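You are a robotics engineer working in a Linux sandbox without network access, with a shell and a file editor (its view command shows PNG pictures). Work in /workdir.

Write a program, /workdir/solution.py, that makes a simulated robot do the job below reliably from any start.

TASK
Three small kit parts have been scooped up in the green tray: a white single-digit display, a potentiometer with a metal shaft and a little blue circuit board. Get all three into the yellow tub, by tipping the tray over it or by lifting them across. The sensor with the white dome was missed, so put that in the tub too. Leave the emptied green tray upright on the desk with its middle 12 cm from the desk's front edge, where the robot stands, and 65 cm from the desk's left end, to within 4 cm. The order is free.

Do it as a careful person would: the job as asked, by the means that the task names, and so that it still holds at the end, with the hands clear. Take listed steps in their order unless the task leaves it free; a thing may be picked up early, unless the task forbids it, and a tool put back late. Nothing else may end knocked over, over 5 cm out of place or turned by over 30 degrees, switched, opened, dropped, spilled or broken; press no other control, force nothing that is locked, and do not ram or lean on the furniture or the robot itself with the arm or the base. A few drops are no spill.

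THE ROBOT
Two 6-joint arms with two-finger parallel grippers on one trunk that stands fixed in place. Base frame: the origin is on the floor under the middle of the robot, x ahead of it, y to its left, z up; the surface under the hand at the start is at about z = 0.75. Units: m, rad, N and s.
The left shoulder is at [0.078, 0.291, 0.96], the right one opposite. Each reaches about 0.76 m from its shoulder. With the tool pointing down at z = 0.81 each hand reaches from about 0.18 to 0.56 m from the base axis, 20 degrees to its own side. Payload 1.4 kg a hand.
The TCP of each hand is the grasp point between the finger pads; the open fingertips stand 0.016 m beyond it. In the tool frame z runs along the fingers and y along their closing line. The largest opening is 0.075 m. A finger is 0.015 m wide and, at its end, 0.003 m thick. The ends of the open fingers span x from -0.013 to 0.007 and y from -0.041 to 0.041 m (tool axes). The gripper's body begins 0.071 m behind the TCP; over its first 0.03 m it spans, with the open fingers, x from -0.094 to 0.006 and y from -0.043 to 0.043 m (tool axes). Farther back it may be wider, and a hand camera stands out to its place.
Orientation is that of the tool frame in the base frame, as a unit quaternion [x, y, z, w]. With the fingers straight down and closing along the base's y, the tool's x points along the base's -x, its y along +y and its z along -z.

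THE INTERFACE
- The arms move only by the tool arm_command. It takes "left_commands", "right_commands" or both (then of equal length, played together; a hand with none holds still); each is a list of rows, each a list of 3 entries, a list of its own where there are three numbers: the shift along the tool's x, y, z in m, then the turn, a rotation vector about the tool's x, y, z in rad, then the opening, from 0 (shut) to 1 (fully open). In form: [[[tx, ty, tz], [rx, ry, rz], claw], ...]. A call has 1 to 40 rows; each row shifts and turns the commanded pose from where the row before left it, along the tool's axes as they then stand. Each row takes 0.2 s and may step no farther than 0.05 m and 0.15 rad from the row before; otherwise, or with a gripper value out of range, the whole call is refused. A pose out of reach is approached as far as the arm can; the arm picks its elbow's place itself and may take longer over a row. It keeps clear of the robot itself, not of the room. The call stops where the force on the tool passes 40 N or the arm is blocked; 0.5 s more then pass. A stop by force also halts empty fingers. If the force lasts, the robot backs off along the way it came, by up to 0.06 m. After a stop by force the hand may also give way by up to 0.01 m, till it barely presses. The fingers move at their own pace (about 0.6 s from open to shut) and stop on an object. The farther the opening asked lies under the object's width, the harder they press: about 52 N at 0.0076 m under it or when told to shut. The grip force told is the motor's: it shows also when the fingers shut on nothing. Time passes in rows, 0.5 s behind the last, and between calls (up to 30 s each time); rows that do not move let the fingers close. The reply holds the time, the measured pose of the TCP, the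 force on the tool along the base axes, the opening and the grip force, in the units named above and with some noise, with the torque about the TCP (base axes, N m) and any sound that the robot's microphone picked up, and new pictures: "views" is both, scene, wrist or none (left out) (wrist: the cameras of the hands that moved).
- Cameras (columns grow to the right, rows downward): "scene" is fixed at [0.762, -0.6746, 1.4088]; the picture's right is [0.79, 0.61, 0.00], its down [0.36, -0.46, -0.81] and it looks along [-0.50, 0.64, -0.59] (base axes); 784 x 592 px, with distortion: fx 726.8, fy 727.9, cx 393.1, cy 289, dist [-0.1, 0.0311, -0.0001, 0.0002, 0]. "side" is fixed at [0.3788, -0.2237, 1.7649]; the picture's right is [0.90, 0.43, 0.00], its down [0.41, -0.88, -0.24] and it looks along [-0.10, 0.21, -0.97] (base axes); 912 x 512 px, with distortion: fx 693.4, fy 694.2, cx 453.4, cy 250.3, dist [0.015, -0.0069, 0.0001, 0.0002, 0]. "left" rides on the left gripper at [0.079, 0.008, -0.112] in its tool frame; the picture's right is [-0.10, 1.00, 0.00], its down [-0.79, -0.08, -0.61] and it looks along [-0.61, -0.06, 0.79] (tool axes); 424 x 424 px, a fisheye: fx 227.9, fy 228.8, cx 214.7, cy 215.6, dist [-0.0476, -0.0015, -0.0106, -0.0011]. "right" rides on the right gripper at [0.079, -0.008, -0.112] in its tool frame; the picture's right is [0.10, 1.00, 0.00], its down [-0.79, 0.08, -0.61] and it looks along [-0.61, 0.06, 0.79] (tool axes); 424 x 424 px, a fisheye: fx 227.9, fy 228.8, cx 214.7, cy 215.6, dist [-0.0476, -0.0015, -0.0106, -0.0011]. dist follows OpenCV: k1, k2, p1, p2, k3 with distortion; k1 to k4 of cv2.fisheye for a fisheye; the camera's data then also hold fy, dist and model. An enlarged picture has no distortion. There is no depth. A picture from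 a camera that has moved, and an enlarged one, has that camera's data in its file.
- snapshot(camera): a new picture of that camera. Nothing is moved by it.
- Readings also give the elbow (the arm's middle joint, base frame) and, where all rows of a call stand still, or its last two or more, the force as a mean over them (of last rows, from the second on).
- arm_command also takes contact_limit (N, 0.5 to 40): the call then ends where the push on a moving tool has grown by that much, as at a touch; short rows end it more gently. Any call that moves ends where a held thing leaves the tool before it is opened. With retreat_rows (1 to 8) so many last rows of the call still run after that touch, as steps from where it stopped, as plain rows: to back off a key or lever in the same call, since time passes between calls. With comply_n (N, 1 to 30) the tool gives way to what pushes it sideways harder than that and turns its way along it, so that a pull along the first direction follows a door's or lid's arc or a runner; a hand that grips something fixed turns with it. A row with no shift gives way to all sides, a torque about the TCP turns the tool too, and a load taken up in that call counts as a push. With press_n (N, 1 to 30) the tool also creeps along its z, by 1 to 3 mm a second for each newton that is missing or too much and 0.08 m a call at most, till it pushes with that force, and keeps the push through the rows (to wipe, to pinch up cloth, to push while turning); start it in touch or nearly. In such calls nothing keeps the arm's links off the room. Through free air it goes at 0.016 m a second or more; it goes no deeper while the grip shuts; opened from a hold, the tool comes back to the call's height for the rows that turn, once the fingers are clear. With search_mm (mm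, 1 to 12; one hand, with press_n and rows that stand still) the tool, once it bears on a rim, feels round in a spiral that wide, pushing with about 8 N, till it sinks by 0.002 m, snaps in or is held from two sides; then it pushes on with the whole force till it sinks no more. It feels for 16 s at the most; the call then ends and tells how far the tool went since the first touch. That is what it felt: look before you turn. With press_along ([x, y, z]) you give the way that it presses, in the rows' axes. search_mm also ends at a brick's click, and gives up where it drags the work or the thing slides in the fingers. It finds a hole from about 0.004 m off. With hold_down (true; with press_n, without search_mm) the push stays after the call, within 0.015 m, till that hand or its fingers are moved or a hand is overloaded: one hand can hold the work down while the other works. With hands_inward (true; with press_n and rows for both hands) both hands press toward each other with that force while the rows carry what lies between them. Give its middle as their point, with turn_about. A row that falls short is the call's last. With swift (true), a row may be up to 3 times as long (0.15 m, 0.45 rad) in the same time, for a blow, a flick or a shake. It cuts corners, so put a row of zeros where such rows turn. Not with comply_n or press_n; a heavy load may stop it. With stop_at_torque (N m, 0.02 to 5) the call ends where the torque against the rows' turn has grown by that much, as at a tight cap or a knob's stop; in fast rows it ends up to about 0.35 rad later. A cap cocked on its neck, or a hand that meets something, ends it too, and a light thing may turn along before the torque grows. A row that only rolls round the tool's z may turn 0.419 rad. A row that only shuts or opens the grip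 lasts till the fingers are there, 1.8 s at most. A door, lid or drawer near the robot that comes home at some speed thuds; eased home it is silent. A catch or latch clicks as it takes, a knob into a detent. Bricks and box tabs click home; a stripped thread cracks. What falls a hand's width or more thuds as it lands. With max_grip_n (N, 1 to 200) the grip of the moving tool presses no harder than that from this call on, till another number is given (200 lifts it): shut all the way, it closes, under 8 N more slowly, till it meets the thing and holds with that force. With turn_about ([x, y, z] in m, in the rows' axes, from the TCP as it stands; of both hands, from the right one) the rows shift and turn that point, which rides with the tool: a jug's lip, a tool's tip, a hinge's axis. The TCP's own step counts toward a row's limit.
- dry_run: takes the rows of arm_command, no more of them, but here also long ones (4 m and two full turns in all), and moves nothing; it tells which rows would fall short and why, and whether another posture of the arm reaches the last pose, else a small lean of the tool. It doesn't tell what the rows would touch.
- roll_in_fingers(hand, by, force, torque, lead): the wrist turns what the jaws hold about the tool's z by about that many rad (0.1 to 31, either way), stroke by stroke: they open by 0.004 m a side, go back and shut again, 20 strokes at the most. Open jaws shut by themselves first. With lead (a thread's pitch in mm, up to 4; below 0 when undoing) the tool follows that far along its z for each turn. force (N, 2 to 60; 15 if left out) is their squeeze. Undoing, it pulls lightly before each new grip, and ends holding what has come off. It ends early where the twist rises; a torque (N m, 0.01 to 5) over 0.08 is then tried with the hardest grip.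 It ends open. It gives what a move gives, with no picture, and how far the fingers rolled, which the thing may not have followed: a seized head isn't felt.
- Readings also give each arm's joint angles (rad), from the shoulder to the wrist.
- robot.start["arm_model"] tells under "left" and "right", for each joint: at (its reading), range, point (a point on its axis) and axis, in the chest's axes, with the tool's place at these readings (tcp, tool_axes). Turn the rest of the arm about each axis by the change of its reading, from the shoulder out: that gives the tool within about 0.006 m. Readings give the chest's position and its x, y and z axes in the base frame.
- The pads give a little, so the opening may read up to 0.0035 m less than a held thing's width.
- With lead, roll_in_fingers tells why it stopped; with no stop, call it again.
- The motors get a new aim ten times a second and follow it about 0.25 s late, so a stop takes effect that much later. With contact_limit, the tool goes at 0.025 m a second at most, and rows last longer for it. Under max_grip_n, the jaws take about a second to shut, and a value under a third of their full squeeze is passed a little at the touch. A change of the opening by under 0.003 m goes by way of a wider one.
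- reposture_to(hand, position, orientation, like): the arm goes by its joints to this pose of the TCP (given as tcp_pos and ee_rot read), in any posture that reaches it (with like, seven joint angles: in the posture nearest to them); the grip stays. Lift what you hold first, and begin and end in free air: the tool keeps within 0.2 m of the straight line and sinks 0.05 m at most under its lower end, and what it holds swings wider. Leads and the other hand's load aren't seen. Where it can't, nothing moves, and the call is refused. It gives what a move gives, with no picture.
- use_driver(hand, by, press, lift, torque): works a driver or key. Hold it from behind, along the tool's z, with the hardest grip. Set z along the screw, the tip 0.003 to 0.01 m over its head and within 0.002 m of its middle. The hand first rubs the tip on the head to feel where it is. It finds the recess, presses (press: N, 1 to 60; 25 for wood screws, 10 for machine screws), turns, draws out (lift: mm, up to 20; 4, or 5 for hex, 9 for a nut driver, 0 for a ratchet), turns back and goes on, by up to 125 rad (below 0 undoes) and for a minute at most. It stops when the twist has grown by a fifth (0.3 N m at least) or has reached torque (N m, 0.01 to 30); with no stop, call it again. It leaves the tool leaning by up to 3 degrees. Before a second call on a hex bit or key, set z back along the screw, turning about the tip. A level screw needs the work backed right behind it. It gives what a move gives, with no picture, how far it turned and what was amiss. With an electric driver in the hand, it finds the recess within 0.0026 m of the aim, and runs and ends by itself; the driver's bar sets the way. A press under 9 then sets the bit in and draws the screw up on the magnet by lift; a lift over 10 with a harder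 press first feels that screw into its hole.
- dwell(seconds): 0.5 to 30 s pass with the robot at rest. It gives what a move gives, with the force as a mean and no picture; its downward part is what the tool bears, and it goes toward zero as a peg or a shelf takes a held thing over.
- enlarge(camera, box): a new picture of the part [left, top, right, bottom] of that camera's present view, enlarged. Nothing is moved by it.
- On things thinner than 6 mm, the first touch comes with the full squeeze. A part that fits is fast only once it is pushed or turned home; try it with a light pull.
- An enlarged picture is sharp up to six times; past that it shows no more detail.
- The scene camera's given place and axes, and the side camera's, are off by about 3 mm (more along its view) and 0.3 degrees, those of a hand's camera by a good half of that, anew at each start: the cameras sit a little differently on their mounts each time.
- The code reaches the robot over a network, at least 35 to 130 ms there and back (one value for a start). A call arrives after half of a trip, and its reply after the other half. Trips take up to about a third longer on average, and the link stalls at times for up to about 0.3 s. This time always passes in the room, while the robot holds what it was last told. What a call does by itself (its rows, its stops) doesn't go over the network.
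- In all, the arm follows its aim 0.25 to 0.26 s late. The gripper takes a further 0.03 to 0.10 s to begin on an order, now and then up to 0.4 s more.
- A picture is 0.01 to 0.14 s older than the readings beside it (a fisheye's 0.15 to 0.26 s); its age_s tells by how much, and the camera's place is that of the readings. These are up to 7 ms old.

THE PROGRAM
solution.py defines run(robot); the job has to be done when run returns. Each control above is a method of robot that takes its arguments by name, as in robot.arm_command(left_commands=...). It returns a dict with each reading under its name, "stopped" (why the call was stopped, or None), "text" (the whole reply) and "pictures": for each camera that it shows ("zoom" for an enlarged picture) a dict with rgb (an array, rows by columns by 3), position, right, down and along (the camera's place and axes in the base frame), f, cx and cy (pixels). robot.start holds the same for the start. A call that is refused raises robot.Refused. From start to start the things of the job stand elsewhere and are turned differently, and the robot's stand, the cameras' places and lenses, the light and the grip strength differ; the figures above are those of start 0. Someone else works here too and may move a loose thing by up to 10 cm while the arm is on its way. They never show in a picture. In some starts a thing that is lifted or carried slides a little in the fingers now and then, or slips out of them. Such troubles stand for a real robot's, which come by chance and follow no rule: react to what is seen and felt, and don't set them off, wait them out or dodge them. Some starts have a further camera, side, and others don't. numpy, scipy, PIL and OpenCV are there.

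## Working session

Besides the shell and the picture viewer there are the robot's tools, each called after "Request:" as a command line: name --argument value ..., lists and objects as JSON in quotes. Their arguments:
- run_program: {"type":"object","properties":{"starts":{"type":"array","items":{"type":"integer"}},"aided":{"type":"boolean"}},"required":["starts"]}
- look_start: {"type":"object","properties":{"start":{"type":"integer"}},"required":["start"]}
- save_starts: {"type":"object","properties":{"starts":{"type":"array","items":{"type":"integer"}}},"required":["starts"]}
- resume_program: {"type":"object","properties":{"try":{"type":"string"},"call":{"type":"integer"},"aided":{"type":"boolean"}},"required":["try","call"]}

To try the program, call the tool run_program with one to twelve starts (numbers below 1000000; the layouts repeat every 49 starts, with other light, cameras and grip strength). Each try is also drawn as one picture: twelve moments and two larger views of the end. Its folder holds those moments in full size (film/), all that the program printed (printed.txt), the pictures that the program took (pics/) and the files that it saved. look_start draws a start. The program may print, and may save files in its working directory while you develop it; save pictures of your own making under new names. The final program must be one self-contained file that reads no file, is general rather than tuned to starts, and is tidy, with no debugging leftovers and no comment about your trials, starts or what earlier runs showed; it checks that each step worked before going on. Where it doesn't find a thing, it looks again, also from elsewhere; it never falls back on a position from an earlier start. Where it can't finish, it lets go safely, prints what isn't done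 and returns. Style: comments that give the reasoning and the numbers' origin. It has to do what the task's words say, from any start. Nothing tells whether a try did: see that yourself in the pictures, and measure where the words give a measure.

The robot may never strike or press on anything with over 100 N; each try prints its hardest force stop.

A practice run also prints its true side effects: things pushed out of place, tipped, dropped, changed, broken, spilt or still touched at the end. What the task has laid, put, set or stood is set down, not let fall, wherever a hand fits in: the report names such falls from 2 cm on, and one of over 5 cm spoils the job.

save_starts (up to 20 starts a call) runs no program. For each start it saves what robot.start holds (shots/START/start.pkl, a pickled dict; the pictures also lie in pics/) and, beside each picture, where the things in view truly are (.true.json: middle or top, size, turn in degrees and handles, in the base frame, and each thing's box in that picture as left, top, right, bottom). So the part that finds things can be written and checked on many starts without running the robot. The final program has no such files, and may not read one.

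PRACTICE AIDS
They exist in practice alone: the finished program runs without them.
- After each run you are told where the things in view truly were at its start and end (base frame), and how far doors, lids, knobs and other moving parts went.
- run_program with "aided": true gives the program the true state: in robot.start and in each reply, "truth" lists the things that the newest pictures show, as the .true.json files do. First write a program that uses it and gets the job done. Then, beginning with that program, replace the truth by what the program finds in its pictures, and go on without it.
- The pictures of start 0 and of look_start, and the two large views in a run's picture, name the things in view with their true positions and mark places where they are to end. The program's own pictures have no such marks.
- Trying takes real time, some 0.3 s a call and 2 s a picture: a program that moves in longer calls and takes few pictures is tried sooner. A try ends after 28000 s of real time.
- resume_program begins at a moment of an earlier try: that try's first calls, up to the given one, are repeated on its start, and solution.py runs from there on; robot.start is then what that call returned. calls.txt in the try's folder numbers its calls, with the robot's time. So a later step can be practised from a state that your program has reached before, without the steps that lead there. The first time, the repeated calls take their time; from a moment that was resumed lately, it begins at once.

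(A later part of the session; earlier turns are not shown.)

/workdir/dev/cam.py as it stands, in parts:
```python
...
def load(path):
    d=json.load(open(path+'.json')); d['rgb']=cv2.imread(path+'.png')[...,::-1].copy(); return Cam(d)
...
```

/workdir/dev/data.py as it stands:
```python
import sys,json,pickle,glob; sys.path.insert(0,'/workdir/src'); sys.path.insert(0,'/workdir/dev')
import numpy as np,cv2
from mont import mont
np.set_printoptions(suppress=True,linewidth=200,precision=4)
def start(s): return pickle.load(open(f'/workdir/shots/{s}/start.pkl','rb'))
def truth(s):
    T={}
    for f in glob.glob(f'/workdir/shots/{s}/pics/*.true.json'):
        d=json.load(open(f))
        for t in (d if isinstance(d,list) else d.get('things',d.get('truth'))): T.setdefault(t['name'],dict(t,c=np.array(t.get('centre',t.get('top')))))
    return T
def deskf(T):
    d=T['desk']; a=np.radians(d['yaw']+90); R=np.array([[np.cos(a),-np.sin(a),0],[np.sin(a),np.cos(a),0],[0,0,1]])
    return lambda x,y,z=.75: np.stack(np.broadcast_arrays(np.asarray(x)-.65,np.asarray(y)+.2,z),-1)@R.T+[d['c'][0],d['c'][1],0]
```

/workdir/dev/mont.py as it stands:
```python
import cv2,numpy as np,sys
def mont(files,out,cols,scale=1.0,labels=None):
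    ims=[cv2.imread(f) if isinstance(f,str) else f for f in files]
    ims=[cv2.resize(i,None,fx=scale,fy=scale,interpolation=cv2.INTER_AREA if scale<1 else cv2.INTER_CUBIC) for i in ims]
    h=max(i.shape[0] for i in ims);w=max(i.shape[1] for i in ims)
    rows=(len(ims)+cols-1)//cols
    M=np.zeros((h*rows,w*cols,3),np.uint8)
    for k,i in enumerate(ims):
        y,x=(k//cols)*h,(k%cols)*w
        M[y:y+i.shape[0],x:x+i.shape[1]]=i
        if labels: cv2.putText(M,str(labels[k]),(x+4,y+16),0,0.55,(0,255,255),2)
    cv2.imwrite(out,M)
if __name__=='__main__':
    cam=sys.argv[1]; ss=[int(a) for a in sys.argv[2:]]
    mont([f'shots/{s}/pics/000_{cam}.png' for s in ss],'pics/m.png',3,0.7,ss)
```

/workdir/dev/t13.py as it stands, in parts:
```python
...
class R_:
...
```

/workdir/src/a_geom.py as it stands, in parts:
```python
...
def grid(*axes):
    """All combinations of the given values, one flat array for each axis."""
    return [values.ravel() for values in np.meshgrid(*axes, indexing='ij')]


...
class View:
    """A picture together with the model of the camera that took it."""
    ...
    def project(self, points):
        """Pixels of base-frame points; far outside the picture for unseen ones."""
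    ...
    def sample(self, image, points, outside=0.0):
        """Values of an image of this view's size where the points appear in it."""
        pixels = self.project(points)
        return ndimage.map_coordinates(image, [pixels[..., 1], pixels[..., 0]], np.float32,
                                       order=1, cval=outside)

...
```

Request:
run_program --starts '[0,6,3]' --aided true

```text
start 0: the program ran to its end; ended at 72 s after 51 calls; force stops 0; side effects: none; picture: runs/011_start0/film.png
truly, at the start (base frame, m): motion sensor middle [0.619, -0.107, 0.764], turned -34.0 degrees; spent cell tub top [0.281, -0.13, 0.752], turned 21.0 degrees; motor driver board middle [0.437, 0.1, 0.76], turned -90.0 degrees; single-digit display middle [0.375, 0.097, 0.759], turned -90.0 degrees; potentiometer middle [0.406, 0.105, 0.762], turned -90.0 degrees; parts tray middle [0.392, 0.11, 0.763], turned 0.0 degrees; desk middle [0.65, -0.2, 0.375], turned -90.0 degrees; remote right key middle [0.515, -0.37, 0.759], slid to -0.0 (shut 0.0, open 0.0); remote three key middle [0.511, -0.352, 0.759], slid to -0.0 (shut 0.0, open 0.0); remote six key middle [0.509, -0.342, 0.759], slid to -0.0 (shut 0.0, open 0.0); remote nine key middle [0.506, -0.332, 0.759], slid to -0.0 (shut 0.0, open 0.0); remote hash key middle [0.504, -0.322, 0.759], slid to -0.0 (shut 0.0, open 0.0); remote up key middle [0.529, -0.378, 0.759], slid to -0.0 (shut 0.0, open 0.0); remote ok key middle [0.526, -0.368, 0.759], slid to -0.0 (shut 0.0, open 0.0); remote down key middle [0.524, -0.359, 0.759], slid to -0.0 (shut 0.0, open 0.0); remote two key middle [0.521, -0.349, 0.759], slid to -0.0 (shut 0.0, open 0.0)
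truly, at the end (base frame, m): motion sensor middle [0.619, -0.107, 0.764], turned -34.0 degrees; spent cell tub top [0.281, -0.13, 0.752], turned 21.0 degrees; motor driver board middle [0.437, 0.1, 0.76], turned -90.0 degrees; single-digit display middle [0.375, 0.097, 0.759], turned -90.0 degrees; potentiometer middle [0.406, 0.105, 0.762], turned -90.0 degrees; parts tray middle [0.392, 0.11, 0.763], turned 0.0 degrees; desk middle [0.65, -0.2, 0.375], turned -90.0 degrees; spent cell tub middle [0.281, -0.13, 0.775], turned 21.0 degrees; sealed character display pack middle [0.479, -0.214, 0.761], turned 0.0 degrees; remote hash key middle [0.504, -0.322, 0.759], slid to -0.0 (shut 0.0, open 0.0); remote nine key middle [0.506, -0.332, 0.759], slid to -0.0 (shut 0.0, open 0.0); remote zero key middle [0.515, -0.32, 0.759], slid to -0.0 (shut 0.0, open 0.0); remote six key middle [0.509, -0.342, 0.759], slid to -0.0 (shut 0.0, open 0.0); remote eight key middle [0.517, -0.33, 0.759], slid to -0.0 (shut 0.0, open 0.0); remote three key middle [0.511, -0.352, 0.759], slid to -0.0 (shut 0.0, open 0.0); remote star key middle [0.526, -0.318, 0.759], slid to -0.0 (shut 0.0, open 0.0)
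truly, parts that move: remote right key slides from 0 (shut) to 0 (open) mm: -0 at the start, -0 to -0 on the way, -0 at the end; remote three key slides from 0 (shut) to 0 (open) mm: -0 at the start, -0 to -0 on the way, -0 at the end; remote six key slides from 0 (shut) to 0 (open) mm: -0 at the start, -0 to -0 on the way, -0 at the end; remote nine key slides from 0 (shut) to 0 (open) mm: -0 at the start, -0 to -0 on the way, -0 at the end; remote hash key slides from 0 (shut) to 0 (open) mm: -0 at the start, -0 to -0 on the way, -0 at the end; remote up key slides from 0 (shut) to 0 (open) mm: -0 at the start, -0 to -0 on the way, -0 at the end; remote ok key slides from 0 (shut) to 0 (open) mm: -0 at the start, -0 to -0 on the way, -0 at the end; remote down key slides from 0 (shut) to 0 (open) mm: -0 at the start, -0 to -0 on the way, -0 at the end
left contact 7.4 5.7 3.7 1.8 -0.0 -2.3 -4.2 -6.1 -7.0 -7.1 -7.2
right contact 8.1 5.7 2.9 1.4 1.1 0.9 0.8 0.6 0.5 0.3 0.3

start 6: the program ran to its end; ended at 104 s after 209 calls; force stops 0; side effects: none; picture: runs/011_start6/film.png
truly, at the start (base frame, m): motion sensor middle [0.433, -0.514, 0.764], turned -79.0 degrees; spent cell tub top [0.207, -0.235, 0.752], turned -18.0 degrees; motor driver board middle [0.45, -0.238, 0.76], turned -135.0 degrees; single-digit display middle [0.404, -0.197, 0.759], turned -135.0 degrees; potentiometer middle [0.432, -0.213, 0.762], turned -135.0 degrees; parts tray middle [0.426, -0.2, 0.763], turned -45.0 degrees; desk middle [0.389, -0.601, 0.375], turned -135.0 degrees; spent cell tub middle [0.207, -0.235, 0.775], turned -18.0 degrees; sealed character display pack middle [0.258, -0.49, 0.761], turned -45.0 degrees; sealed controller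 board pack middle [0.372, -0.456, 0.76], turned -45.0 degrees; jumper wire middle [0.427, -0.398, 0.755], turned -45.0 degrees; jumper wire middle [0.433, -0.399, 0.755], turned -45.0 degrees; ultrasonic sensor middle [0.345, -0.498, 0.759], turned -150.0 degrees; sealed diode pack middle [0.321, -0.532, 0.758], turned -45.0 degrees; rainbow ribbon cable middle [0.459, -0.413, 0.766], turned -45.0 degrees; clear kit box middle [0.476, -0.404, 0.77], turned -52.0 degrees
truly, at the end (base frame, m): motion sensor middle [0.433, -0.514, 0.764], turned -79.0 degrees; spent cell tub top [0.207, -0.235, 0.752], turned -18.0 degrees; motor driver board middle [0.45, -0.238, 0.76], turned -135.0 degrees; single-digit display middle [0.404, -0.197, 0.759], turned -135.0 degrees; potentiometer middle [0.432, -0.213, 0.762], turned -135.0 degrees; parts tray middle [0.426, -0.2, 0.763], turned -45.0 degrees; desk middle [0.389, -0.601, 0.375], turned -135.0 degrees; spent cell tub middle [0.207, -0.235, 0.775], turned -18.0 degrees; jumper wire middle [0.427, -0.398, 0.755], turned -45.0 degrees; jumper wire middle [0.433, -0.399, 0.755], turned -45.0 degrees; rainbow ribbon cable middle [0.459, -0.413, 0.766], turned -45.0 degrees; sealed controller board pack middle [0.372, -0.456, 0.76], turned -45.0 degrees; clear kit box middle [0.476, -0.404, 0.77], turned -52.0 degrees; sealed character display pack middle [0.258, -0.49, 0.761], turned -45.0 degrees; zip bag of resistors middle [0.509, -0.409, 0.756], turned -45.0 degrees; ultrasonic sensor middle [0.345, -0.498, 0.759], turned -150.0 degrees
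truly, parts that move: remote zero key slides from 0 (shut) to 0 (open) mm: -0 at the start, -0 to -0 on the way, -0 at the end; remote star key slides from 0 (shut) to 0 (open) mm: -0 at the start, -0 to -0 on the way, -0 at the end; remote eight key slides from 0 (shut) to 0 (open) mm: -0 at the start, -0 to -0 on the way, -0 at the end; remote seven key slides from 0 (shut) to 0 (open) mm: -0 at the start, -0 to -0 on the way, -0 at the end; remote six key slides from 0 (shut) to 0 (open) mm: -0 at the start, -0 to -0 on the way, -0 at the end; remote five key slides from 0 (shut) to 0 (open) mm: -0 at the start, -0 to -0 on the way, -0 at the end; potentiometer shaft turns from 0 (shut) to 300 (open) degrees: 0 at the start, 0 to 0 on the way, 0 at the end; left kit box clip turns from 0 (shut) to 80 (open) degrees: 80 at the start, 80 to 80 on the way, 80 at the end
left contact 8.1 5.4 0.3 2.4 -0.6 -2.4 -3.8 -4.5 -4.3 -4.5 -4.6
right contact 7.7 5.7 3.3 1.7 1.1 0.9 0.8 0.6 0.4 0.5 0.2

start 3: the program ran to its end; ended at 76 s after 57 calls; force stops 0; side effects: none; picture: runs/011_start3/film.png
truly, at the start (base frame, m): motion sensor middle [0.669, -0.107, 0.764], turned -34.0 degrees; spent cell tub top [0.306, -0.112, 0.752], turned -50.0 degrees; motor driver board middle [0.487, 0.1, 0.76], turned -90.0 degrees; single-digit display middle [0.425, 0.097, 0.759], turned -90.0 degrees; potentiometer middle [0.456, 0.105, 0.762], turned -90.0 degrees; parts tray middle [0.442, 0.11, 0.763], turned 0.0 degrees; desk middle [0.7, -0.2, 0.375], turned -90.0 degrees; potentiometer shaft middle [0.468, 0.1, 0.762], turned to 0.0 degrees (shut 0.0, open 300.0); spent cell tub middle [0.306, -0.112, 0.775], turned -50.0 degrees; sleeved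 remote control middle [0.57, -0.344, 0.756], turned -168.0 degrees; left kit box clip middle [0.607, 0.261, 0.766], turned to 80.0 degrees (shut 0.0, open 80.0); fresh alkaline cell middle [0.608, -0.49, 0.761], turned -90.0 degrees; kit box lid middle [0.642, 0.164, 0.772], turned to 186.0 degrees (shut 0.0, open 186.0); sealed character display pack middle [0.529, -0.214, 0.761], turned 0.0 degrees; fan rig switch middle [0.549, -0.67, 0.779], slid to 0.0 (shut 0.0, open 0.008); jumper wire middle [0.584, -0.029, 0.755], turned 0.0 degrees
truly, at the end (base frame, m): motion sensor middle [0.669, -0.107, 0.764], turned -34.0 degrees; spent cell tub top [0.306, -0.112, 0.752], turned -50.0 degrees; motor driver board middle [0.487, 0.1, 0.76], turned -90.0 degrees; single-digit display middle [0.425, 0.097, 0.759], turned -90.0 degrees; potentiometer middle [0.456, 0.105, 0.762], turned -90.0 degrees; parts tray middle [0.442, 0.11, 0.763], turned 0.0 degrees; desk middle [0.7, -0.2, 0.375], turned -90.0 degrees; sealed character display pack middle [0.529, -0.214, 0.761], turned 0.0 degrees; spent cell tub middle [0.306, -0.112, 0.775], turned -50.0 degrees; sleeved remote control middle [0.57, -0.344, 0.756], turned -168.0 degrees; sealed diode pack middle [0.603, -0.199, 0.758], turned 0.0 degrees; zip bag with a servo middle [0.623, -0.268, 0.76], turned 0.0 degrees; ultrasonic sensor middle [0.596, -0.159, 0.759], turned -105.0 degrees; sealed controller board pack middle [0.586, -0.109, 0.76], turned 0.0 degrees; zip bag with a motor middle [0.634, -0.337, 0.76], turned 0.0 degrees; propeller middle [0.638, -0.207, 0.757], turned 0.0 degrees
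truly, parts that move: potentiometer shaft turns from 0 (shut) to 300 (open) degrees: 0 at the start, 0 to 0 on the way, 0 at the end; left kit box clip turns from 0 (shut) to 80 (open) degrees: 80 at the start, 80 to 80 on the way, 80 at the end; kit box lid turns from 0 (shut) to 186 (open) degrees: 186 at the start, 186 to 186 on the way, 186 at the end; fan rig switch slides from 0 (shut) to 8 (open) mm: 0 at the start, 0 to 0 on the way, 0 at the end
left contact 9.2 5.8 3.5 0.7 -0.0 -1.8 -3.5 -4.1 -4.2 -4.5 -4.5
right contact 10.5 9.0 7.1 3.8 3.3 1.0 -1.0 -1.1 -1.2 -1.6 -1.8
```

```bash
cd /workdir/dev; cat >> data.py <<'E'
def logs(pattern,tag=''):
    from a_geom import View
    for f in sorted(glob.glob(f'/workdir/runs/{pattern}/log.pkl')):
        for e in pickle.load(open(f,'rb')):
            if e['tag'].startswith(tag):
                v=View.__new__(View); v.__dict__.update(e['view']); v.rgb=cv2.imdecode(e['png'],1); e['v']=v; e['run']=f.split('/')[-2]; yield e
E
cat > t16.py <<'E'
from data import *
from a_geom import *
import re
ims=[];lab=[]
for e in logs('011*','tips'):
    v=e['v'];p,R=e['pose'];row=[]
    for sg in(-1,1):
        P=np.array([(x,sg*(.0375+y),z) for x,y,z in[(.007,0,.016),(.007,.003,.016),(-.007,0,.016),(.007,.006,0)]])@R.T+p; uv=v.project(P); c=uv[:2].mean(0).round().astype(int)
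        im=cv2.getRectSubPix(v.rgb,(70,100),(float(c[0]),float(c[1]+30)))
        im=cv2.resize(np.clip(im[...,::-1]*1.7,0,255).astype(np.uint8),None,fx=3,fy=3,interpolation=cv2.INTER_CUBIC)
        for u in uv: cv2.circle(im,tuple(((u-c+[35,20])*3).astype(int)),3,(0,0,255),-1)
        row.append(im)
    ims.append(np.hstack(row)); lab.append(e['run'][9:]+e['tag'][4:]); print(v.size,v.focal,e['w'])
mont(ims,'/workdir/pics/m.png',4,1,lab)
res=sorted(pickle.load(open('/workdir/runs/011_start6/dry.pkl','rb')),key=lambda r:r[0])
print(res[0][3]); print(res[-1][3])
cls=lambda r:('cam' if r[1][2]<-.1 else 'body' if r[1][2]<-.061 else 'finger')+('-foot' if r[2][2]>.88 else '-beam')
for c in sorted({cls(r) for r in res}): print(c,' '.join('%.0f%s'%(r[0]*1000,'X' if 'body' in r[3] else '.') for r in res if cls(r)==c))
E
python3 t16.py | tail -12 | cut -c1-700
```

```text
[424 424] [613.7 613.7] 0.075
[424 424] [607.8 607.8] 0.075
[424 424] [612.6 612.6] 0.075
[424 424] [606.8 606.8] 0.075
[424 424] [612.6 612.6] 0.075
[424 424] [606.8 606.8] 0.075
right hand would fall short: row 1 (row 1: the arm would meet the robot's body; short by 0.009 m and 0.035 rad; no clear posture reaches the last pose from here; it does with the tool turned by [-0.209, 0.14, -0.035] rad about the base axes)
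every row is in reach
body-beam -12. -11. -10X -9. -8X -7. -7. -5. -4X -4. -3X -3. -2. -2. -1. -0. -0. 1. 1. 4. 5. 5. 5. 5. 6. 7. 7. 7. 8. 8. 8. 9. 9. 9. 9. 11. 11. 11. 12. 12. 13. 13. 13. 14. 15. 16. 16. 16. 17. 17. 18. 18. 18. 18. 19. 19. 19. 19. 20. 21. 21. 22. 22.
cam-beam -11X -8X -5X -4X -2X 6. 9. 12. 17.
cam-foot -11X -9. -9X -7. -6X -3. 0. 2. 2. 4. 5. 8. 9X 12. 12. 18.
finger-beam -12X -11X -10X -9X -9X -9X -8X -8X -8. -8X -8X -7. -7. -7X -7. -6. -5. -4X -2. -2. -1. -1. -1. -1. -0. -0. -0. 0. 2. 3. 4. 4. 4. 4. 6. 6. 7. 7. 7. 7. 8. 9. 11. 11. 11. 12. 14. 14. 14. 15. 15. 16. 16. 16. 18. 19. 19. 19. 19. 19. 19. 19.
```

View /workdir/pics/m.png

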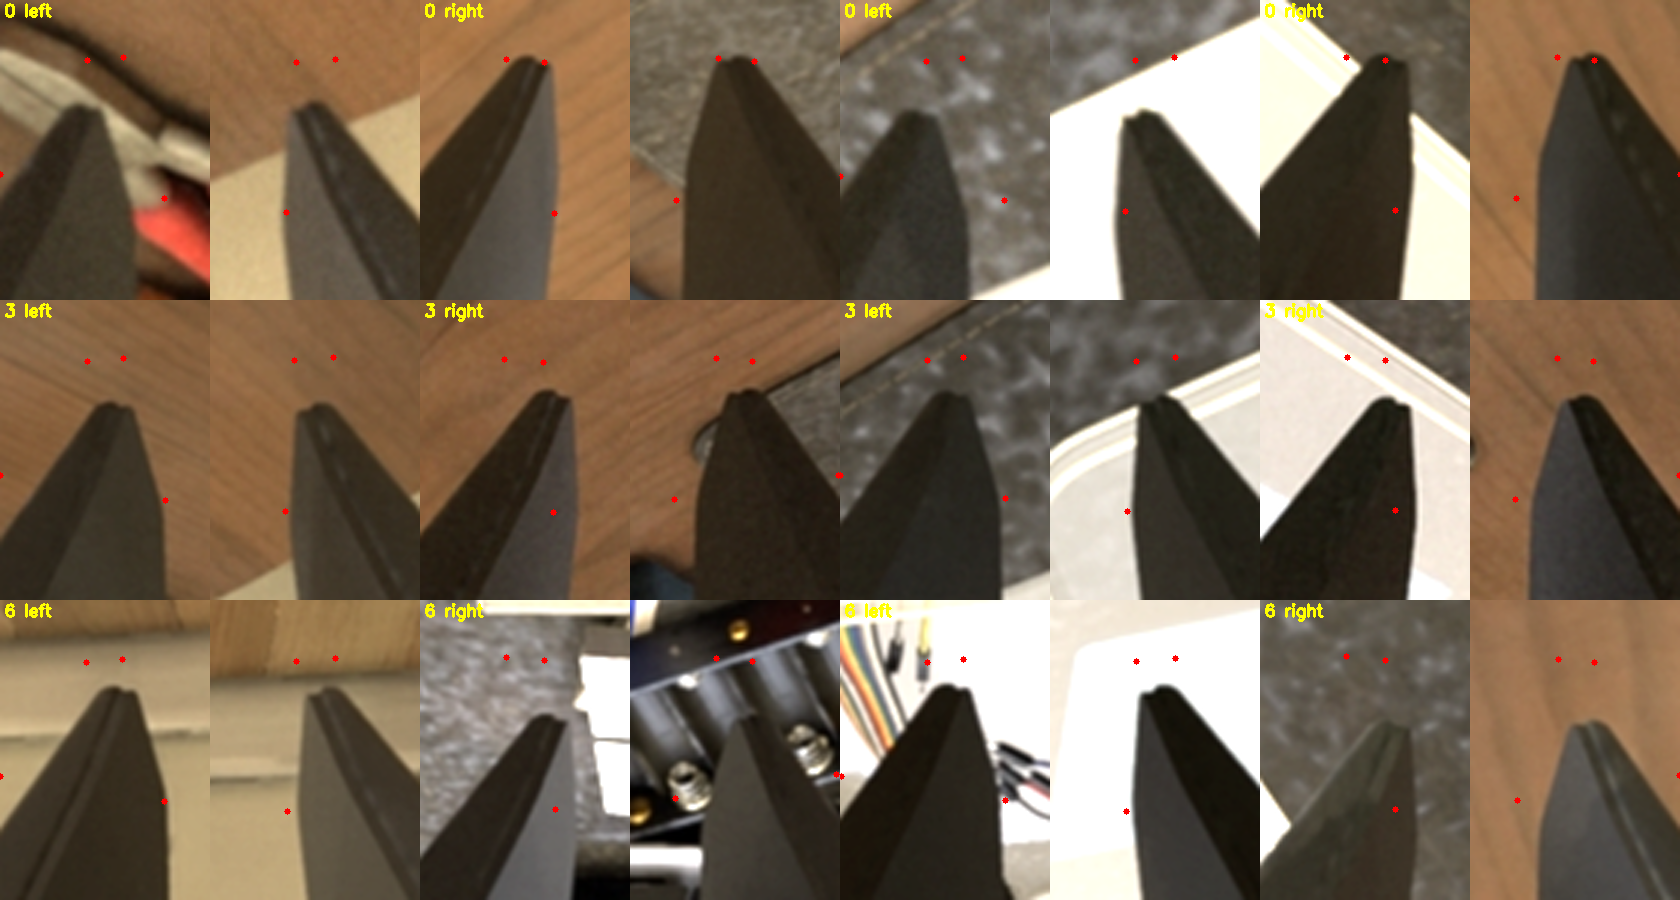

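```bash
cd /workdir/dev; cat > t17.py <<'E'
from t13 import *
from scipy.optimize import minimize
import warnings; warnings.simplefilter('ignore')
eyes=[Arm(R_(start(s)),side).eye for s in range(49) for side in('left','right')]
L=[ndimage.gaussian_filter(np.log(v.rgb.mean(-1)+8),.5) for v in eyes]
def outline(P,w=.0375):
    pts=np.vstack([np.linspace(a,b,n+1)[:-1]+(b-a)/n/2 for a,b,n in zip(P,P[1:],(6,7,3,10))]); tan=np.vstack([np.tile(b-a,(n,1)) for a,b,n in zip(P,P[1:],(6,7,3,10))])
    pts=pts+[0,w,0]; return np.vstack([pts,pts*[1,-1,1]]),np.vstack([tan,tan*[1,-1,1]])
def score(v,im,pts,tan,sh):
    n=np.cross(tan,pts-v.position); n/=np.linalg.norm(n,axis=1)[:,None]
    q=pts-sh[:,None]; return np.tanh(abs(v.sample(im,q+n*.0005)-v.sample(im,q-n*.0005))/.5).mean(1)
def search(v,im,pts,tan):
    ray=np.array([0,0,.016])-v.position; ray/=np.linalg.norm(ray); B=np.array([np.cross([0,1,0],ray),[0,1,0],ray*2.5]); best=np.zeros(3)
    for st,n in((.0008,6),(.00025,3)):
        g=np.arange(-n,n+1)*st; sh=best+np.stack(grid(g,g,g[2:-2] if n==6 else g),-1)@B; s=score(v,im,pts,tan,sh); best=sh[s.argmax()]
    return best,s.max()
P=np.array([(-.022,0,0),(-.009,0,.014),(.004,0,.016),(.004,.003,.016),(.005,.0065,0.)])
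for it in range(3):
    o=outline(P); r=[search(v,im,*o) for v,im in zip(eyes,L)]; sh=np.array([x[0] for x in r]); sc=np.array([x[1] for x in r])
    m=np.median(sh,0); print('mean',sh.mean(0)*1000,m*1000,'sd',sh.std(0)*1000,'score',np.percentile(sc,[0,10,50]))
    m[1]=0; sh-=m; P=P-m
    idx=[(0,0),(1,0),(1,2),(2,0),(2,2),(3,0),(3,1),(4,0),(4,1)]
    def mk(x):
        Q=P.copy()
        for (i,j),d in zip(idx,x): Q[i,j]+=d/1000
        return Q
    def f(x):
        o=outline(mk(x)); return -np.mean([score(eyes[k],L[k],*o,sh[k:k+1])[0] for k in range(0,98,3)])+2e-4*(x@x)
    P=mk(minimize(f,np.zeros(9),method='Powell',options=dict(maxfev=350,xtol=.05)).x); print((P*1000).round(1).tolist())
print([(s,(sh[2*s]*1000).round(1),(sh[2*s+1]*1000).round(1)) for s in(0,3,6)])
E
python3 t17.py
```

```text
mean [-0.8289  0.3678  1.4034] [-0.7192  0.2588  1.2331] sd [1.5667 1.2559 2.1436] score [0.4004 0.4769 0.5844]
[[-19.5, 0.0, -1.2], [-6.1, 0.0, 14.0], [5.6, 0.0, 14.2], [5.4, 2.8, 14.8], [4.6, 6.4, -1.2]]
mean [-0.1722  0.3522  0.0862] [-0.0025  0.3161 -0.0689] sd [1.5736 1.2541 1.9522] score [0.4073 0.5199 0.6476]
[[-19.2, 0.0, -1.2], [-5.8, 0.0, 14.2], [5.7, 0.0, 14.2], [5.7, 2.5, 14.8], [4.5, 6.4, -1.2]]
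mean [-0.1921  0.3648  0.2742] [-0.087   0.3104  0.1876] sd [1.588  1.2297 1.9765] score [0.4044 0.5196 0.6535]
[[-19.1, 0.0, -1.4], [-5.6, 0.0, 14.2], [5.7, 0.0, 14.1], [5.9, 2.4, 14.6], [4.6, 6.4, -1.4]]
[(0, array([0. , 2.2, 4.5]), array([-1.3, -0.6, -2. ])), (3, array([1. , 0.6, 0.4]), array([ 1.8, -1.7, -1.5])), (6, array([ 0.4, -0. ,  0.8]), array([ 4.3, -0.9,  0. ]))]
```

```bash
cd /workdir; ls; ls dev src runs; wc -l src/*.py; cat src/a_geom.py
```

```text
dev
pics
runs
shots
solution.py
src
start0
dev:
__pycache__
arm0.py
cal.pkl
cam.py
data.py
kin.py
lst.py
mont.py
mv.py
oracle.py
p1.py
proto.py
spy.py
t1.py
t10.py
t11.py
t12.py
t13.py
t14.py
t15.py
t16.py
t17.py
t2.py
t3.py
t4.py
t5.py
t6.py
t7.py
t8.py
t9.py
zm.py

runs:
004_start0
005_start0
005_start7
006_start0
007_start0
008_start14
008_start8
009_start0
009_start3
009_start5
010_start0
010_start6
010_start8
011_start0
011_start3
011_start6

src:
__pycache__
a_geom.py
b_arm.py
c_bins.py
d_plan.py
f_job.py
  186 src/a_geom.py
  242 src/b_arm.py
  145 src/c_bins.py
  228 src/d_plan.py
  192 src/f_job.py
  993 total
from collections import namedtuple
from copy import copy
from functools import cached_property

import cv2
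import numpy as np
from scipy import ndimage
from scipy.optimize import least_squares
from scipy.spatial import cKDTree
from scipy.spatial.transform import Rotation

DESK = 0.75
UP = np.array([0.0, 0.0, 1.0])


# ---------------------------------------------------------------- geometry

def rot(vector):
    """Rotation matrix (or a stack of them) from a rotation vector."""
    return Rotation.from_rotvec(vector).as_matrix()


def rotvec(matrix):
    return Rotation.from_matrix(matrix).as_rotvec()


def heading(angle):
    """Level unit vector (or a stack of them) at this angle from the base's x."""
    return np.stack([np.cos(angle), np.sin(angle), np.zeros_like(angle)], -1)


def wrap(angle, period=2 * np.pi):
    return (angle + period / 2) % period - period / 2


def dot(a, b):
    return np.sum(a * b, -1)


def grid(*axes):
    """All combinations of the given values, one flat array for each axis."""
    return [values.ravel() for values in np.meshgrid(*axes, indexing='ij')]


def tool_axes(yaw, tilt=0.0, roll=0.0):
    """The tool pointing down, leant by `tilt` so that its tips point toward the
    heading `yaw`, then rolled about its fingers. With no roll the closing line is
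    level and the camera trails behind the heading."""
    angles = np.stack(np.broadcast_arrays(yaw, np.pi - np.asarray(tilt), roll), -1)
    return Rotation.from_euler('ZYZ', angles).as_matrix()


class View:
    """A picture together with the model of the camera that took it."""

    def __init__(self, picture):
        self.rgb = picture['rgb']
        self.position = np.array(picture['position'], float)
        u, _, vt = np.linalg.svd([picture['right'], picture['down'], picture['along']])
        self.axes = u @ vt
        self.focal = np.array([picture['f'], picture.get('fy', picture['f'])])
        self.centre = np.array([picture['cx'], picture['cy']])
        self.fisheye = picture.get('model') == 'fisheye'
        k = list(picture.get('dist', np.zeros(5)))
        # The tangential terms (0.0002 at most) move no pixel by more than 0.2.
        radial = k[:4] if self.fisheye else [k[0], k[1], k[4]]
        self.lens = np.poly1d(radial[::-1] + [1.0])
        self.size = np.array(self.rgb.shape[1::-1])

    def project(self, points):
        """Pixels of base-frame points; far outside the picture for unseen ones."""
        local = (np.asarray(points) - self.position) @ self.axes.T
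        sideways = np.hypot(local[..., 0], local[..., 1]) + 1e-12
        angle = np.arctan2(sideways, local[..., 2])
        radius = angle if self.fisheye else np.tan(np.minimum(angle, 1.4))
        scale = radius * self.lens(radius ** 2) / sideways
        pixels = self.centre + self.focal * local[..., :2] * scale[..., None]
        # The fisheye's image circle ends near 1.03 rad from its axis.
        return np.where((angle < (1.03 if self.fisheye else 1.4))[..., None], pixels, -1e4)

    def rays(self, pixels):
        flat = (np.asarray(pixels, float) - self.centre) / self.focal
        bent = np.linalg.norm(flat, axis=-1, keepdims=True) + 1e-12
        radius = bent
        for _ in range(8):
            radius = bent / self.lens(radius ** 2)
        angle = radius if self.fisheye else np.arctan(radius)
        return np.concatenate([flat / bent * np.sin(angle), np.cos(angle)], -1) @ self.axes

    def on_plane(self, pixels, z):
        """Where the pixels' rays meet the level plane at height z."""
        rays = self.rays(pixels)
        return self.position + rays * (z - self.position[2]) / np.minimum(rays[..., 2:], -0.02)

    def shows(self, points, margin=0):
        pixels = self.project(points)
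        return np.all((pixels >= margin) & (pixels <= self.size - 1 - margin), -1)

    def sample(self, image, points, outside=0.0):
        """Values of an image of this view's size where the points appear in it."""
        pixels = self.project(points)
        return ndimage.map_coordinates(image, [pixels[..., 1], pixels[..., 0]], np.float32,
                                       order=1, cval=outside)

    def box_around(self, point, radius):
        """The part of the picture that holds a ball of this radius."""
        ball = point + radius * np.vstack([self.axes, -self.axes])
        pixels = self.project(ball[self.project(ball)[:, 0] > -1e3])
        if len(pixels) < 3:
            return None
        low = np.clip(pixels.min(0), 0, self.size).astype(int)
        high = np.clip(pixels.max(0), 0, self.size).astype(int)
        return [*low.tolist(), *high.tolist()] if min(high - low) >= 12 else None

    def move(self, turn, shift, pivot):
        """Turn the camera about a pivot and shift it, to correct its given place."""
        self.position = pivot + turn @ (self.position - pivot) + shift
        self.axes = self.axes @ turn.T

    @cached_property
    def colours(self):
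        return Colours(self.rgb)


def take_picture(robot, camera, box=None):
    if box:
        return View(robot.enlarge(camera=camera, box=box)['pictures']['zoom'])
    return View(robot.snapshot(camera=camera)['pictures'][camera])


class Colours:
    """A picture's colours as logarithmic ratios, which shade leaves almost alone."""

    def __init__(self, rgb):
        # The small offset keeps the grain of black pixels from counting as colour.
        self.rgb = cv2.GaussianBlur(rgb, (0, 0), 0.8).astype(np.float32) + 2
        red, green, blue = np.moveaxis(self.rgb, -1, 0)
        self.light = self.rgb.max(-1)
        self.red, self.blue = np.log(red / green), np.log(blue / green)
        # (red, blue) is near (-0.3, -0.4) on the tray, (0.4, -1 or less) on the tub,
        # (0.3, -0.4) on wood and (0.05, -0.1) on grey things, each give or take 0.1.
        # The limits lie between these.
        lit = self.light > 14
        self.green = lit & (self.red < -0.12) & (self.blue < -0.18)
        self.yellow = lit & (self.red > 0.15) & (self.blue < -0.72)
        self.wood = lit & (self.red > 0.17) & (self.blue < -0.2) & ~self.yellow
        self.grey = (abs(self.red - 0.04) < 0.12) & (abs(self.blue + 0.08) < 0.2)


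class Chart:
    """A level grid of square cells on which pictures are laid out as a plan."""

    def __init__(self, middle, half, cell):
        self.cell = cell
        self.corner = np.asarray(middle)[:2] - half
        counts = np.round(2 * np.broadcast_to(half, 2) / cell).astype(int) + 1
        self.xy = self.corner + cell * np.moveaxis(np.indices(counts), 0, -1)

    def at(self, z):
        return np.concatenate([self.xy, np.full_like(self.xy[..., :1], z)], -1)

    def index(self, points):
        return (np.asarray(points)[..., :2] - self.corner) / self.cell

    def read(self, plan, points, outside=0.0):
        return ndimage.map_coordinates(plan, np.moveaxis(self.index(points), -1, 0), np.float32,
                                       order=1, cval=outside)

    def disc(self, radius):
        size = 2 * int(round(radius / self.cell)) + 1
        return cv2.getStructuringElement(cv2.MORPH_ELLIPSE, (size, size))

    def peaks(self, plan, apart, count):
        """The highest local maxima, as (value, place)."""
        top = (plan == cv2.dilate(plan, self.disc(apart))) & (plan > 0)
        found = []
        for value, place in sorted(zip(plan[top], self.xy[top]), key=lambda peak: -peak[0]):
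            if all(np.linalg.norm(place - other) > apart for _, other in found):
                found.append((value, place))
            if len(found) == count:
                break
        return found


# All of the desk that either hand can reach, with a margin.
WORKSPACE = Chart((0.48, -0.05), np.array([0.40, 0.75]), 0.003)
```

```bash
cd /workdir; cat src/b_arm.py
```

```text
from a_geom import *


# ---------------------------------------------------------------- arms

class Trouble(Exception):
    """A step did not work; the job looks again and tries anew."""


class Chain:
    """One arm's kinematics in closed form, from the model that the robot gives.

    The joints are a swivel, three parallel ones (shoulder, elbow, wrist pitch), the
    wrist's yaw and the tool's roll; the third of the seven readings never changes.
    """

    JOINTS = [0, 1, 3, 4, 5, 6]

    def __init__(self, model, chest):
        self.at = np.array(model['at'])[self.JOINTS]
        self.low, self.high = np.array(model['range'])[self.JOINTS].T
        self.points = np.array(model['point'])[self.JOINTS] + chest
        self.axes = np.array(model['axis'])[self.JOINTS]
        self.axes /= np.linalg.norm(self.axes, axis=1, keepdims=True)
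        self.tcp = np.array(model['tcp']) + chest
        self.tool = Rotation.from_matrix(np.transpose(model['tool_axes'])).as_matrix()
        self.base, self.shoulder, elbow, pitch, yaw, roll = self.points
        along = self.tool[:, 2]
        wrist = roll + along * dot(yaw - roll, along)
        self.wrist_to_tcp = (self.tcp - wrist) @ self.tool
        self.upper, self.fore, self.neck = np.linalg.norm(
            [elbow - self.shoulder, pitch - elbow, wrist - pitch], axis=1)
        self.zero = self._angles(self.tcp, self.tool)
        side = np.cross(UP, heading(self.zero[0]))
        natural = [UP, side, side, side, np.cross(wrist - pitch, side), along]
        self.signs = np.sign(dot(self.axes, np.array(natural)))
        # The elbow is kept short of straight, where it could flip over.
        self.low[2] = self.at[2] - self.zero[2] + 0.06

    def _angles(self, place, axes):
        wrist = place - axes @ self.wrist_to_tcp - self.base
        swivel = np.arctan2(wrist[..., 1], wrist[..., 0])
        outward, along = heading(swivel), axes[..., 2]
        side = np.cross(UP, outward)
        pitch = np.arctan2(dot(along, outward), along[..., 2]) % (2 * np.pi)
        neck = outward * np.sin(pitch)[..., None] + UP * np.cos(pitch)[..., None]
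        joint, shoulder = wrist - self.neck * neck, self.shoulder - self.base
        out = dot(joint, outward) - np.hypot(*shoulder[:2])
        up = joint[..., 2] - shoulder[2]
        cosine = ((out ** 2 + up ** 2 - self.upper ** 2 - self.fore ** 2)
                  / (2 * self.upper * self.fore))
        bend = np.arccos(np.clip(cosine, -1, 1))
        lean = np.arctan2(out, up) - np.arctan2(self.fore * np.sin(bend),
                                                self.upper + self.fore * np.cos(bend))
        across = np.cross(side, neck)
        yaw = np.arcsin(np.clip(dot(along, side), -1, 1))
        roll = np.arctan2(dot(np.cross(across, axes[..., 0]), along), dot(across, axes[..., 0]))
        return np.stack([swivel, lean, bend, pitch - lean - bend, yaw, roll], -1)

    def inverse(self, place, axes):
        """Joint angles for tool poses; a pose too far away gets a straight elbow."""
        middle = (self.low + self.high) / 2
        return middle + wrap(self.at + self.signs * (self._angles(place, axes) - self.zero) - middle)

    def forward(self, joints):
        place, axes = self.tcp, self.tool
        for index in reversed(range(6)):
            turn = rot(np.multiply.outer(joints[..., index] - self.at[index], self.axes[index]))
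            place = self.points[index] + dot(turn, (place - self.points[index])[..., None, :])
            axes = turn @ axes
        return place, axes


class Arm:
    """Moves one hand in true coordinates, in spite of friction and of wrong readings."""

    FULL_OPENING = 0.075
    # Friction holds each joint this far (rad) behind its aim, as aims and readings show.
    FRICTION = np.array([0.003, 0.011, 0.005, 0.005, 0.0045, 0.0045])
    # The readings err by an offset in each joint and a shift of the whole arm. These are
    # the likely sizes, which make up the 2 to 6 degrees that a hand is said to be off.
    LIKELY_ERROR = np.r_[np.radians([1.2, 1.2, 1.2, 3.5, 3.5, 4.0]), 0.010, 0.010, 0.010]

    def __init__(self, robot, side):
        self.robot, self.side = robot, side
        self.outward = 1 if side == 'left' else -1
        self.reading = robot.start
        self.chain = Chain(robot.start['arm_model'][side], robot.start['chest position'])
        self.error, self.sightings = np.zeros(9), []
        self.aim = self.joints
        self.bias, self.sense = np.zeros(6), np.zeros(6)
        self.opening = self.width
        self.eye = View(robot.start['pictures'][side])
        place, axes = self.read_pose
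        self.eye.move(axes.T, -place, place)

    @property
    def read_pose(self):
        return (np.array(self.reading[f'{self.side}_tcp_pos']),
                Rotation.from_quat(self.reading[f'{self.side}_ee_rot']).as_matrix())

    @property
    def joints(self):
        return np.array(self.reading[f'{self.side}_joint angles'])[Chain.JOINTS]

    @property
    def width(self):
        return self.reading[f'{self.side}_width']

    @property
    def pose(self):
        """Where the tool truly is, as far as the error has been learnt."""
        place, axes = self.read_pose
        turn, shift = self._correction(self.joints, self.error)
        return place + shift, turn @ axes

    def bearing(self, point):
        return np.arctan2(point[1] - self.chain.base[1], point[0] - self.chain.base[0])

    def _correction(self, joints, error):
        (read_place, place), (read_axes, axes) = self.chain.forward(
            np.array([joints, joints + error[:6]]))
        return axes @ read_axes.T, place + error[6:] - read_place

    def learn(self, turn, shift, doubt):
        """Take in that the tool truly lies turned and shifted by this much from `pose`."""
        known_turn, known_shift = self._correction(self.joints, self.error)
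        self.sightings.append((self.joints, turn @ known_turn, known_shift + shift, doubt))

        def misfit(error):
            parts = [error / self.LIKELY_ERROR]
            for joints, seen_turn, seen_shift, sigma in self.sightings:
                model_turn, model_shift = self._correction(joints, error)
                parts.append(np.r_[rotvec(model_turn @ seen_turn.T),
                                   model_shift - seen_shift] / sigma)
            return np.concatenate(parts)

        self.error = least_squares(misfit, self.error, x_scale=self.LIKELY_ERROR, max_nfev=3).x

    def solve(self, place, axes, spare=0.09):
        """Joint readings for true poses, and whether each joint has `spare` rad left."""
        joints = self.chain.inverse(place - self.error[6:], axes) - self.error[:6]
        room = np.minimum(joints - self.chain.low, self.chain.high - joints).min(-1)
        return np.clip(joints, self.chain.low, self.chain.high), room > spare

    def poses(self, joints):
        place, axes = self.chain.forward(joints + self.error[:6])
        return place + self.error[6:], axes

    def _send(self, aims, **options):
        """Command these joint angles, one row each."""
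        aims = np.clip(aims, self.chain.low + 0.01, self.chain.high - 0.01)
        for first in range(0, len(aims), 40):
            places, axes = self.chain.forward(np.vstack([self.aim, aims[first:first + 40]]))
            rows = [[((places[k + 1] - places[k]) @ axes[k]).tolist(),
                     rotvec(axes[k].T @ axes[k + 1]).tolist(),
                     min(self.opening / self.FULL_OPENING, 1.0)] for k in range(len(places) - 1)]
            self.reading = self.robot.arm_command(**{f'{self.side}_commands': rows}, **options)
            self.aim = aims[first + len(rows) - 1]
            fell_short = any('out of reach' in key for key in self.reading)
            if self.reading['stopped'] or fell_short:
                # The robot has dropped the rest of its aim, so start afresh from the reading.
                self.aim, self.bias, self.sense = self.joints, np.zeros(6), np.zeros(6)
            if self.reading['stopped']:
                raise Trouble(f"the {self.side} arm was stopped: {self.reading['stopped']}")

    def follow(self, path, speed=0.18):
        """Go along a path of joint angles, gently at both ends, leading each joint by
        its friction. `speed` is the top speed in m/s; 1 rad of turning counts as 0.3 m."""
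        places, axes = self.chain.forward(path)
        turns = np.linalg.norm(rotvec(np.swapaxes(axes[:-1], 1, 2) @ axes[1:]), axis=1)
        steps = np.maximum(np.linalg.norm(np.diff(places, axis=0), axis=1), 0.3 * turns)
        covered = np.r_[0, np.cumsum(steps + 1e-9)]
        marks = [0.0]
        while marks[-1] < covered[-1]:
            to_end = min(marks[-1], covered[-1] - marks[-1])
            marks.append(marks[-1] + min(0.2 * speed, 0.003 + 0.6 * to_end))
        targets = np.stack([np.interp(marks, covered, column) for column in path.T], -1)
        aims = [self.aim]
        for change, target in zip(np.diff(targets, axis=0), targets[1:]):
            self.sense = np.clip(self.sense + change / 0.002, -1, 1)
            aims += self._steps(aims[-1], target + self.bias + self.sense * self.FRICTION)
        self._send(aims[1:])

    def _steps(self, first, last):
        """Rows from one aim to the next, within a row's limits of 0.05 m and 0.15 rad."""
        places, axes = self.chain.forward(np.array([first, last]))
        size = max(np.linalg.norm(places[1] - places[0]) / 0.045,
                   np.linalg.norm(rotvec(axes[0].T @ axes[1])) / 0.135)
        return list(np.linspace(first, last, int(size) + 2)[1:])

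    def way(self, first, last):
        """Joint angles from one posture to another: with the tool on a straight line
        where all of that is in reach, and otherwise joint by joint."""
        places, axes = self.poses(np.array([first, last]))
        turn = rotvec(axes[0].T @ axes[1])
        length = max(np.linalg.norm(places[1] - places[0]), 0.3 * abs(last - first).max())
        shares = np.linspace(0, 1, int(length / 0.006) + 3)[:, None]
        path, reached = self.solve(places[0] + shares * (places[1] - places[0]),
                                   axes[0] @ rot(shares * turn), spare=0.0)
        if reached[1:-1].all() and abs(np.diff(path, axis=0)).max() < 0.25:
            return path
        return first + shares * (last - first)

    def glide(self, place, axes, speed=0.06):
        self.follow(self.way(self.joints, self.solve(place, axes)[0]), speed)

    def settle(self, place, axes, within=0.0015, tries=4):
        """Work off what friction and sag have left; tells how far off the tool still is."""
        target = self.solve(place, axes)[0]
        for _ in range(tries):
            if np.linalg.norm(self.pose[0] - place) < within:
                break
            missing = target - self.joints
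            # A joint that must turn back first has to cross its band of friction.
            sense = np.where(abs(missing) > 0.0015, 0.7 * np.sign(missing), self.sense)
            sense = np.where(sense * self.sense > 0, self.sense, sense)
            self.bias = np.clip(self.bias + 0.7 * missing * (sense == self.sense), -0.03, 0.03)
            self.sense = sense
            self._send(self._steps(self.aim, target + self.bias + sense * self.FRICTION))
        return np.linalg.norm(self.pose[0] - place)

    def fingers(self, opening, **options):
        """Open or shut; five rows of 0.2 s cover the jaws' delay and their travel."""
        self.opening = opening
        self._send([self.aim] * 5, **options)
        return self.width

    def camera(self, place, axes):
        """The hand camera's model for a pose of the tool."""
        view = copy(self.eye)
        view.move(axes, place, np.zeros(3))
        return view

    def look(self, point=None, radius=None):
        """A picture from the hand: the whole view, or enlarged round a point."""
        # A picture is up to 0.26 s old, so the arm first rests for longer than that.
        self.reading = self.robot.dwell(seconds=0.5)
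        box = None if point is None else self.camera(*self.pose).box_around(point, radius)
        view = take_picture(self.robot, self.side, box)
        view.move(*self._correction(self.joints, self.error), self.read_pose[0])
        return view
```

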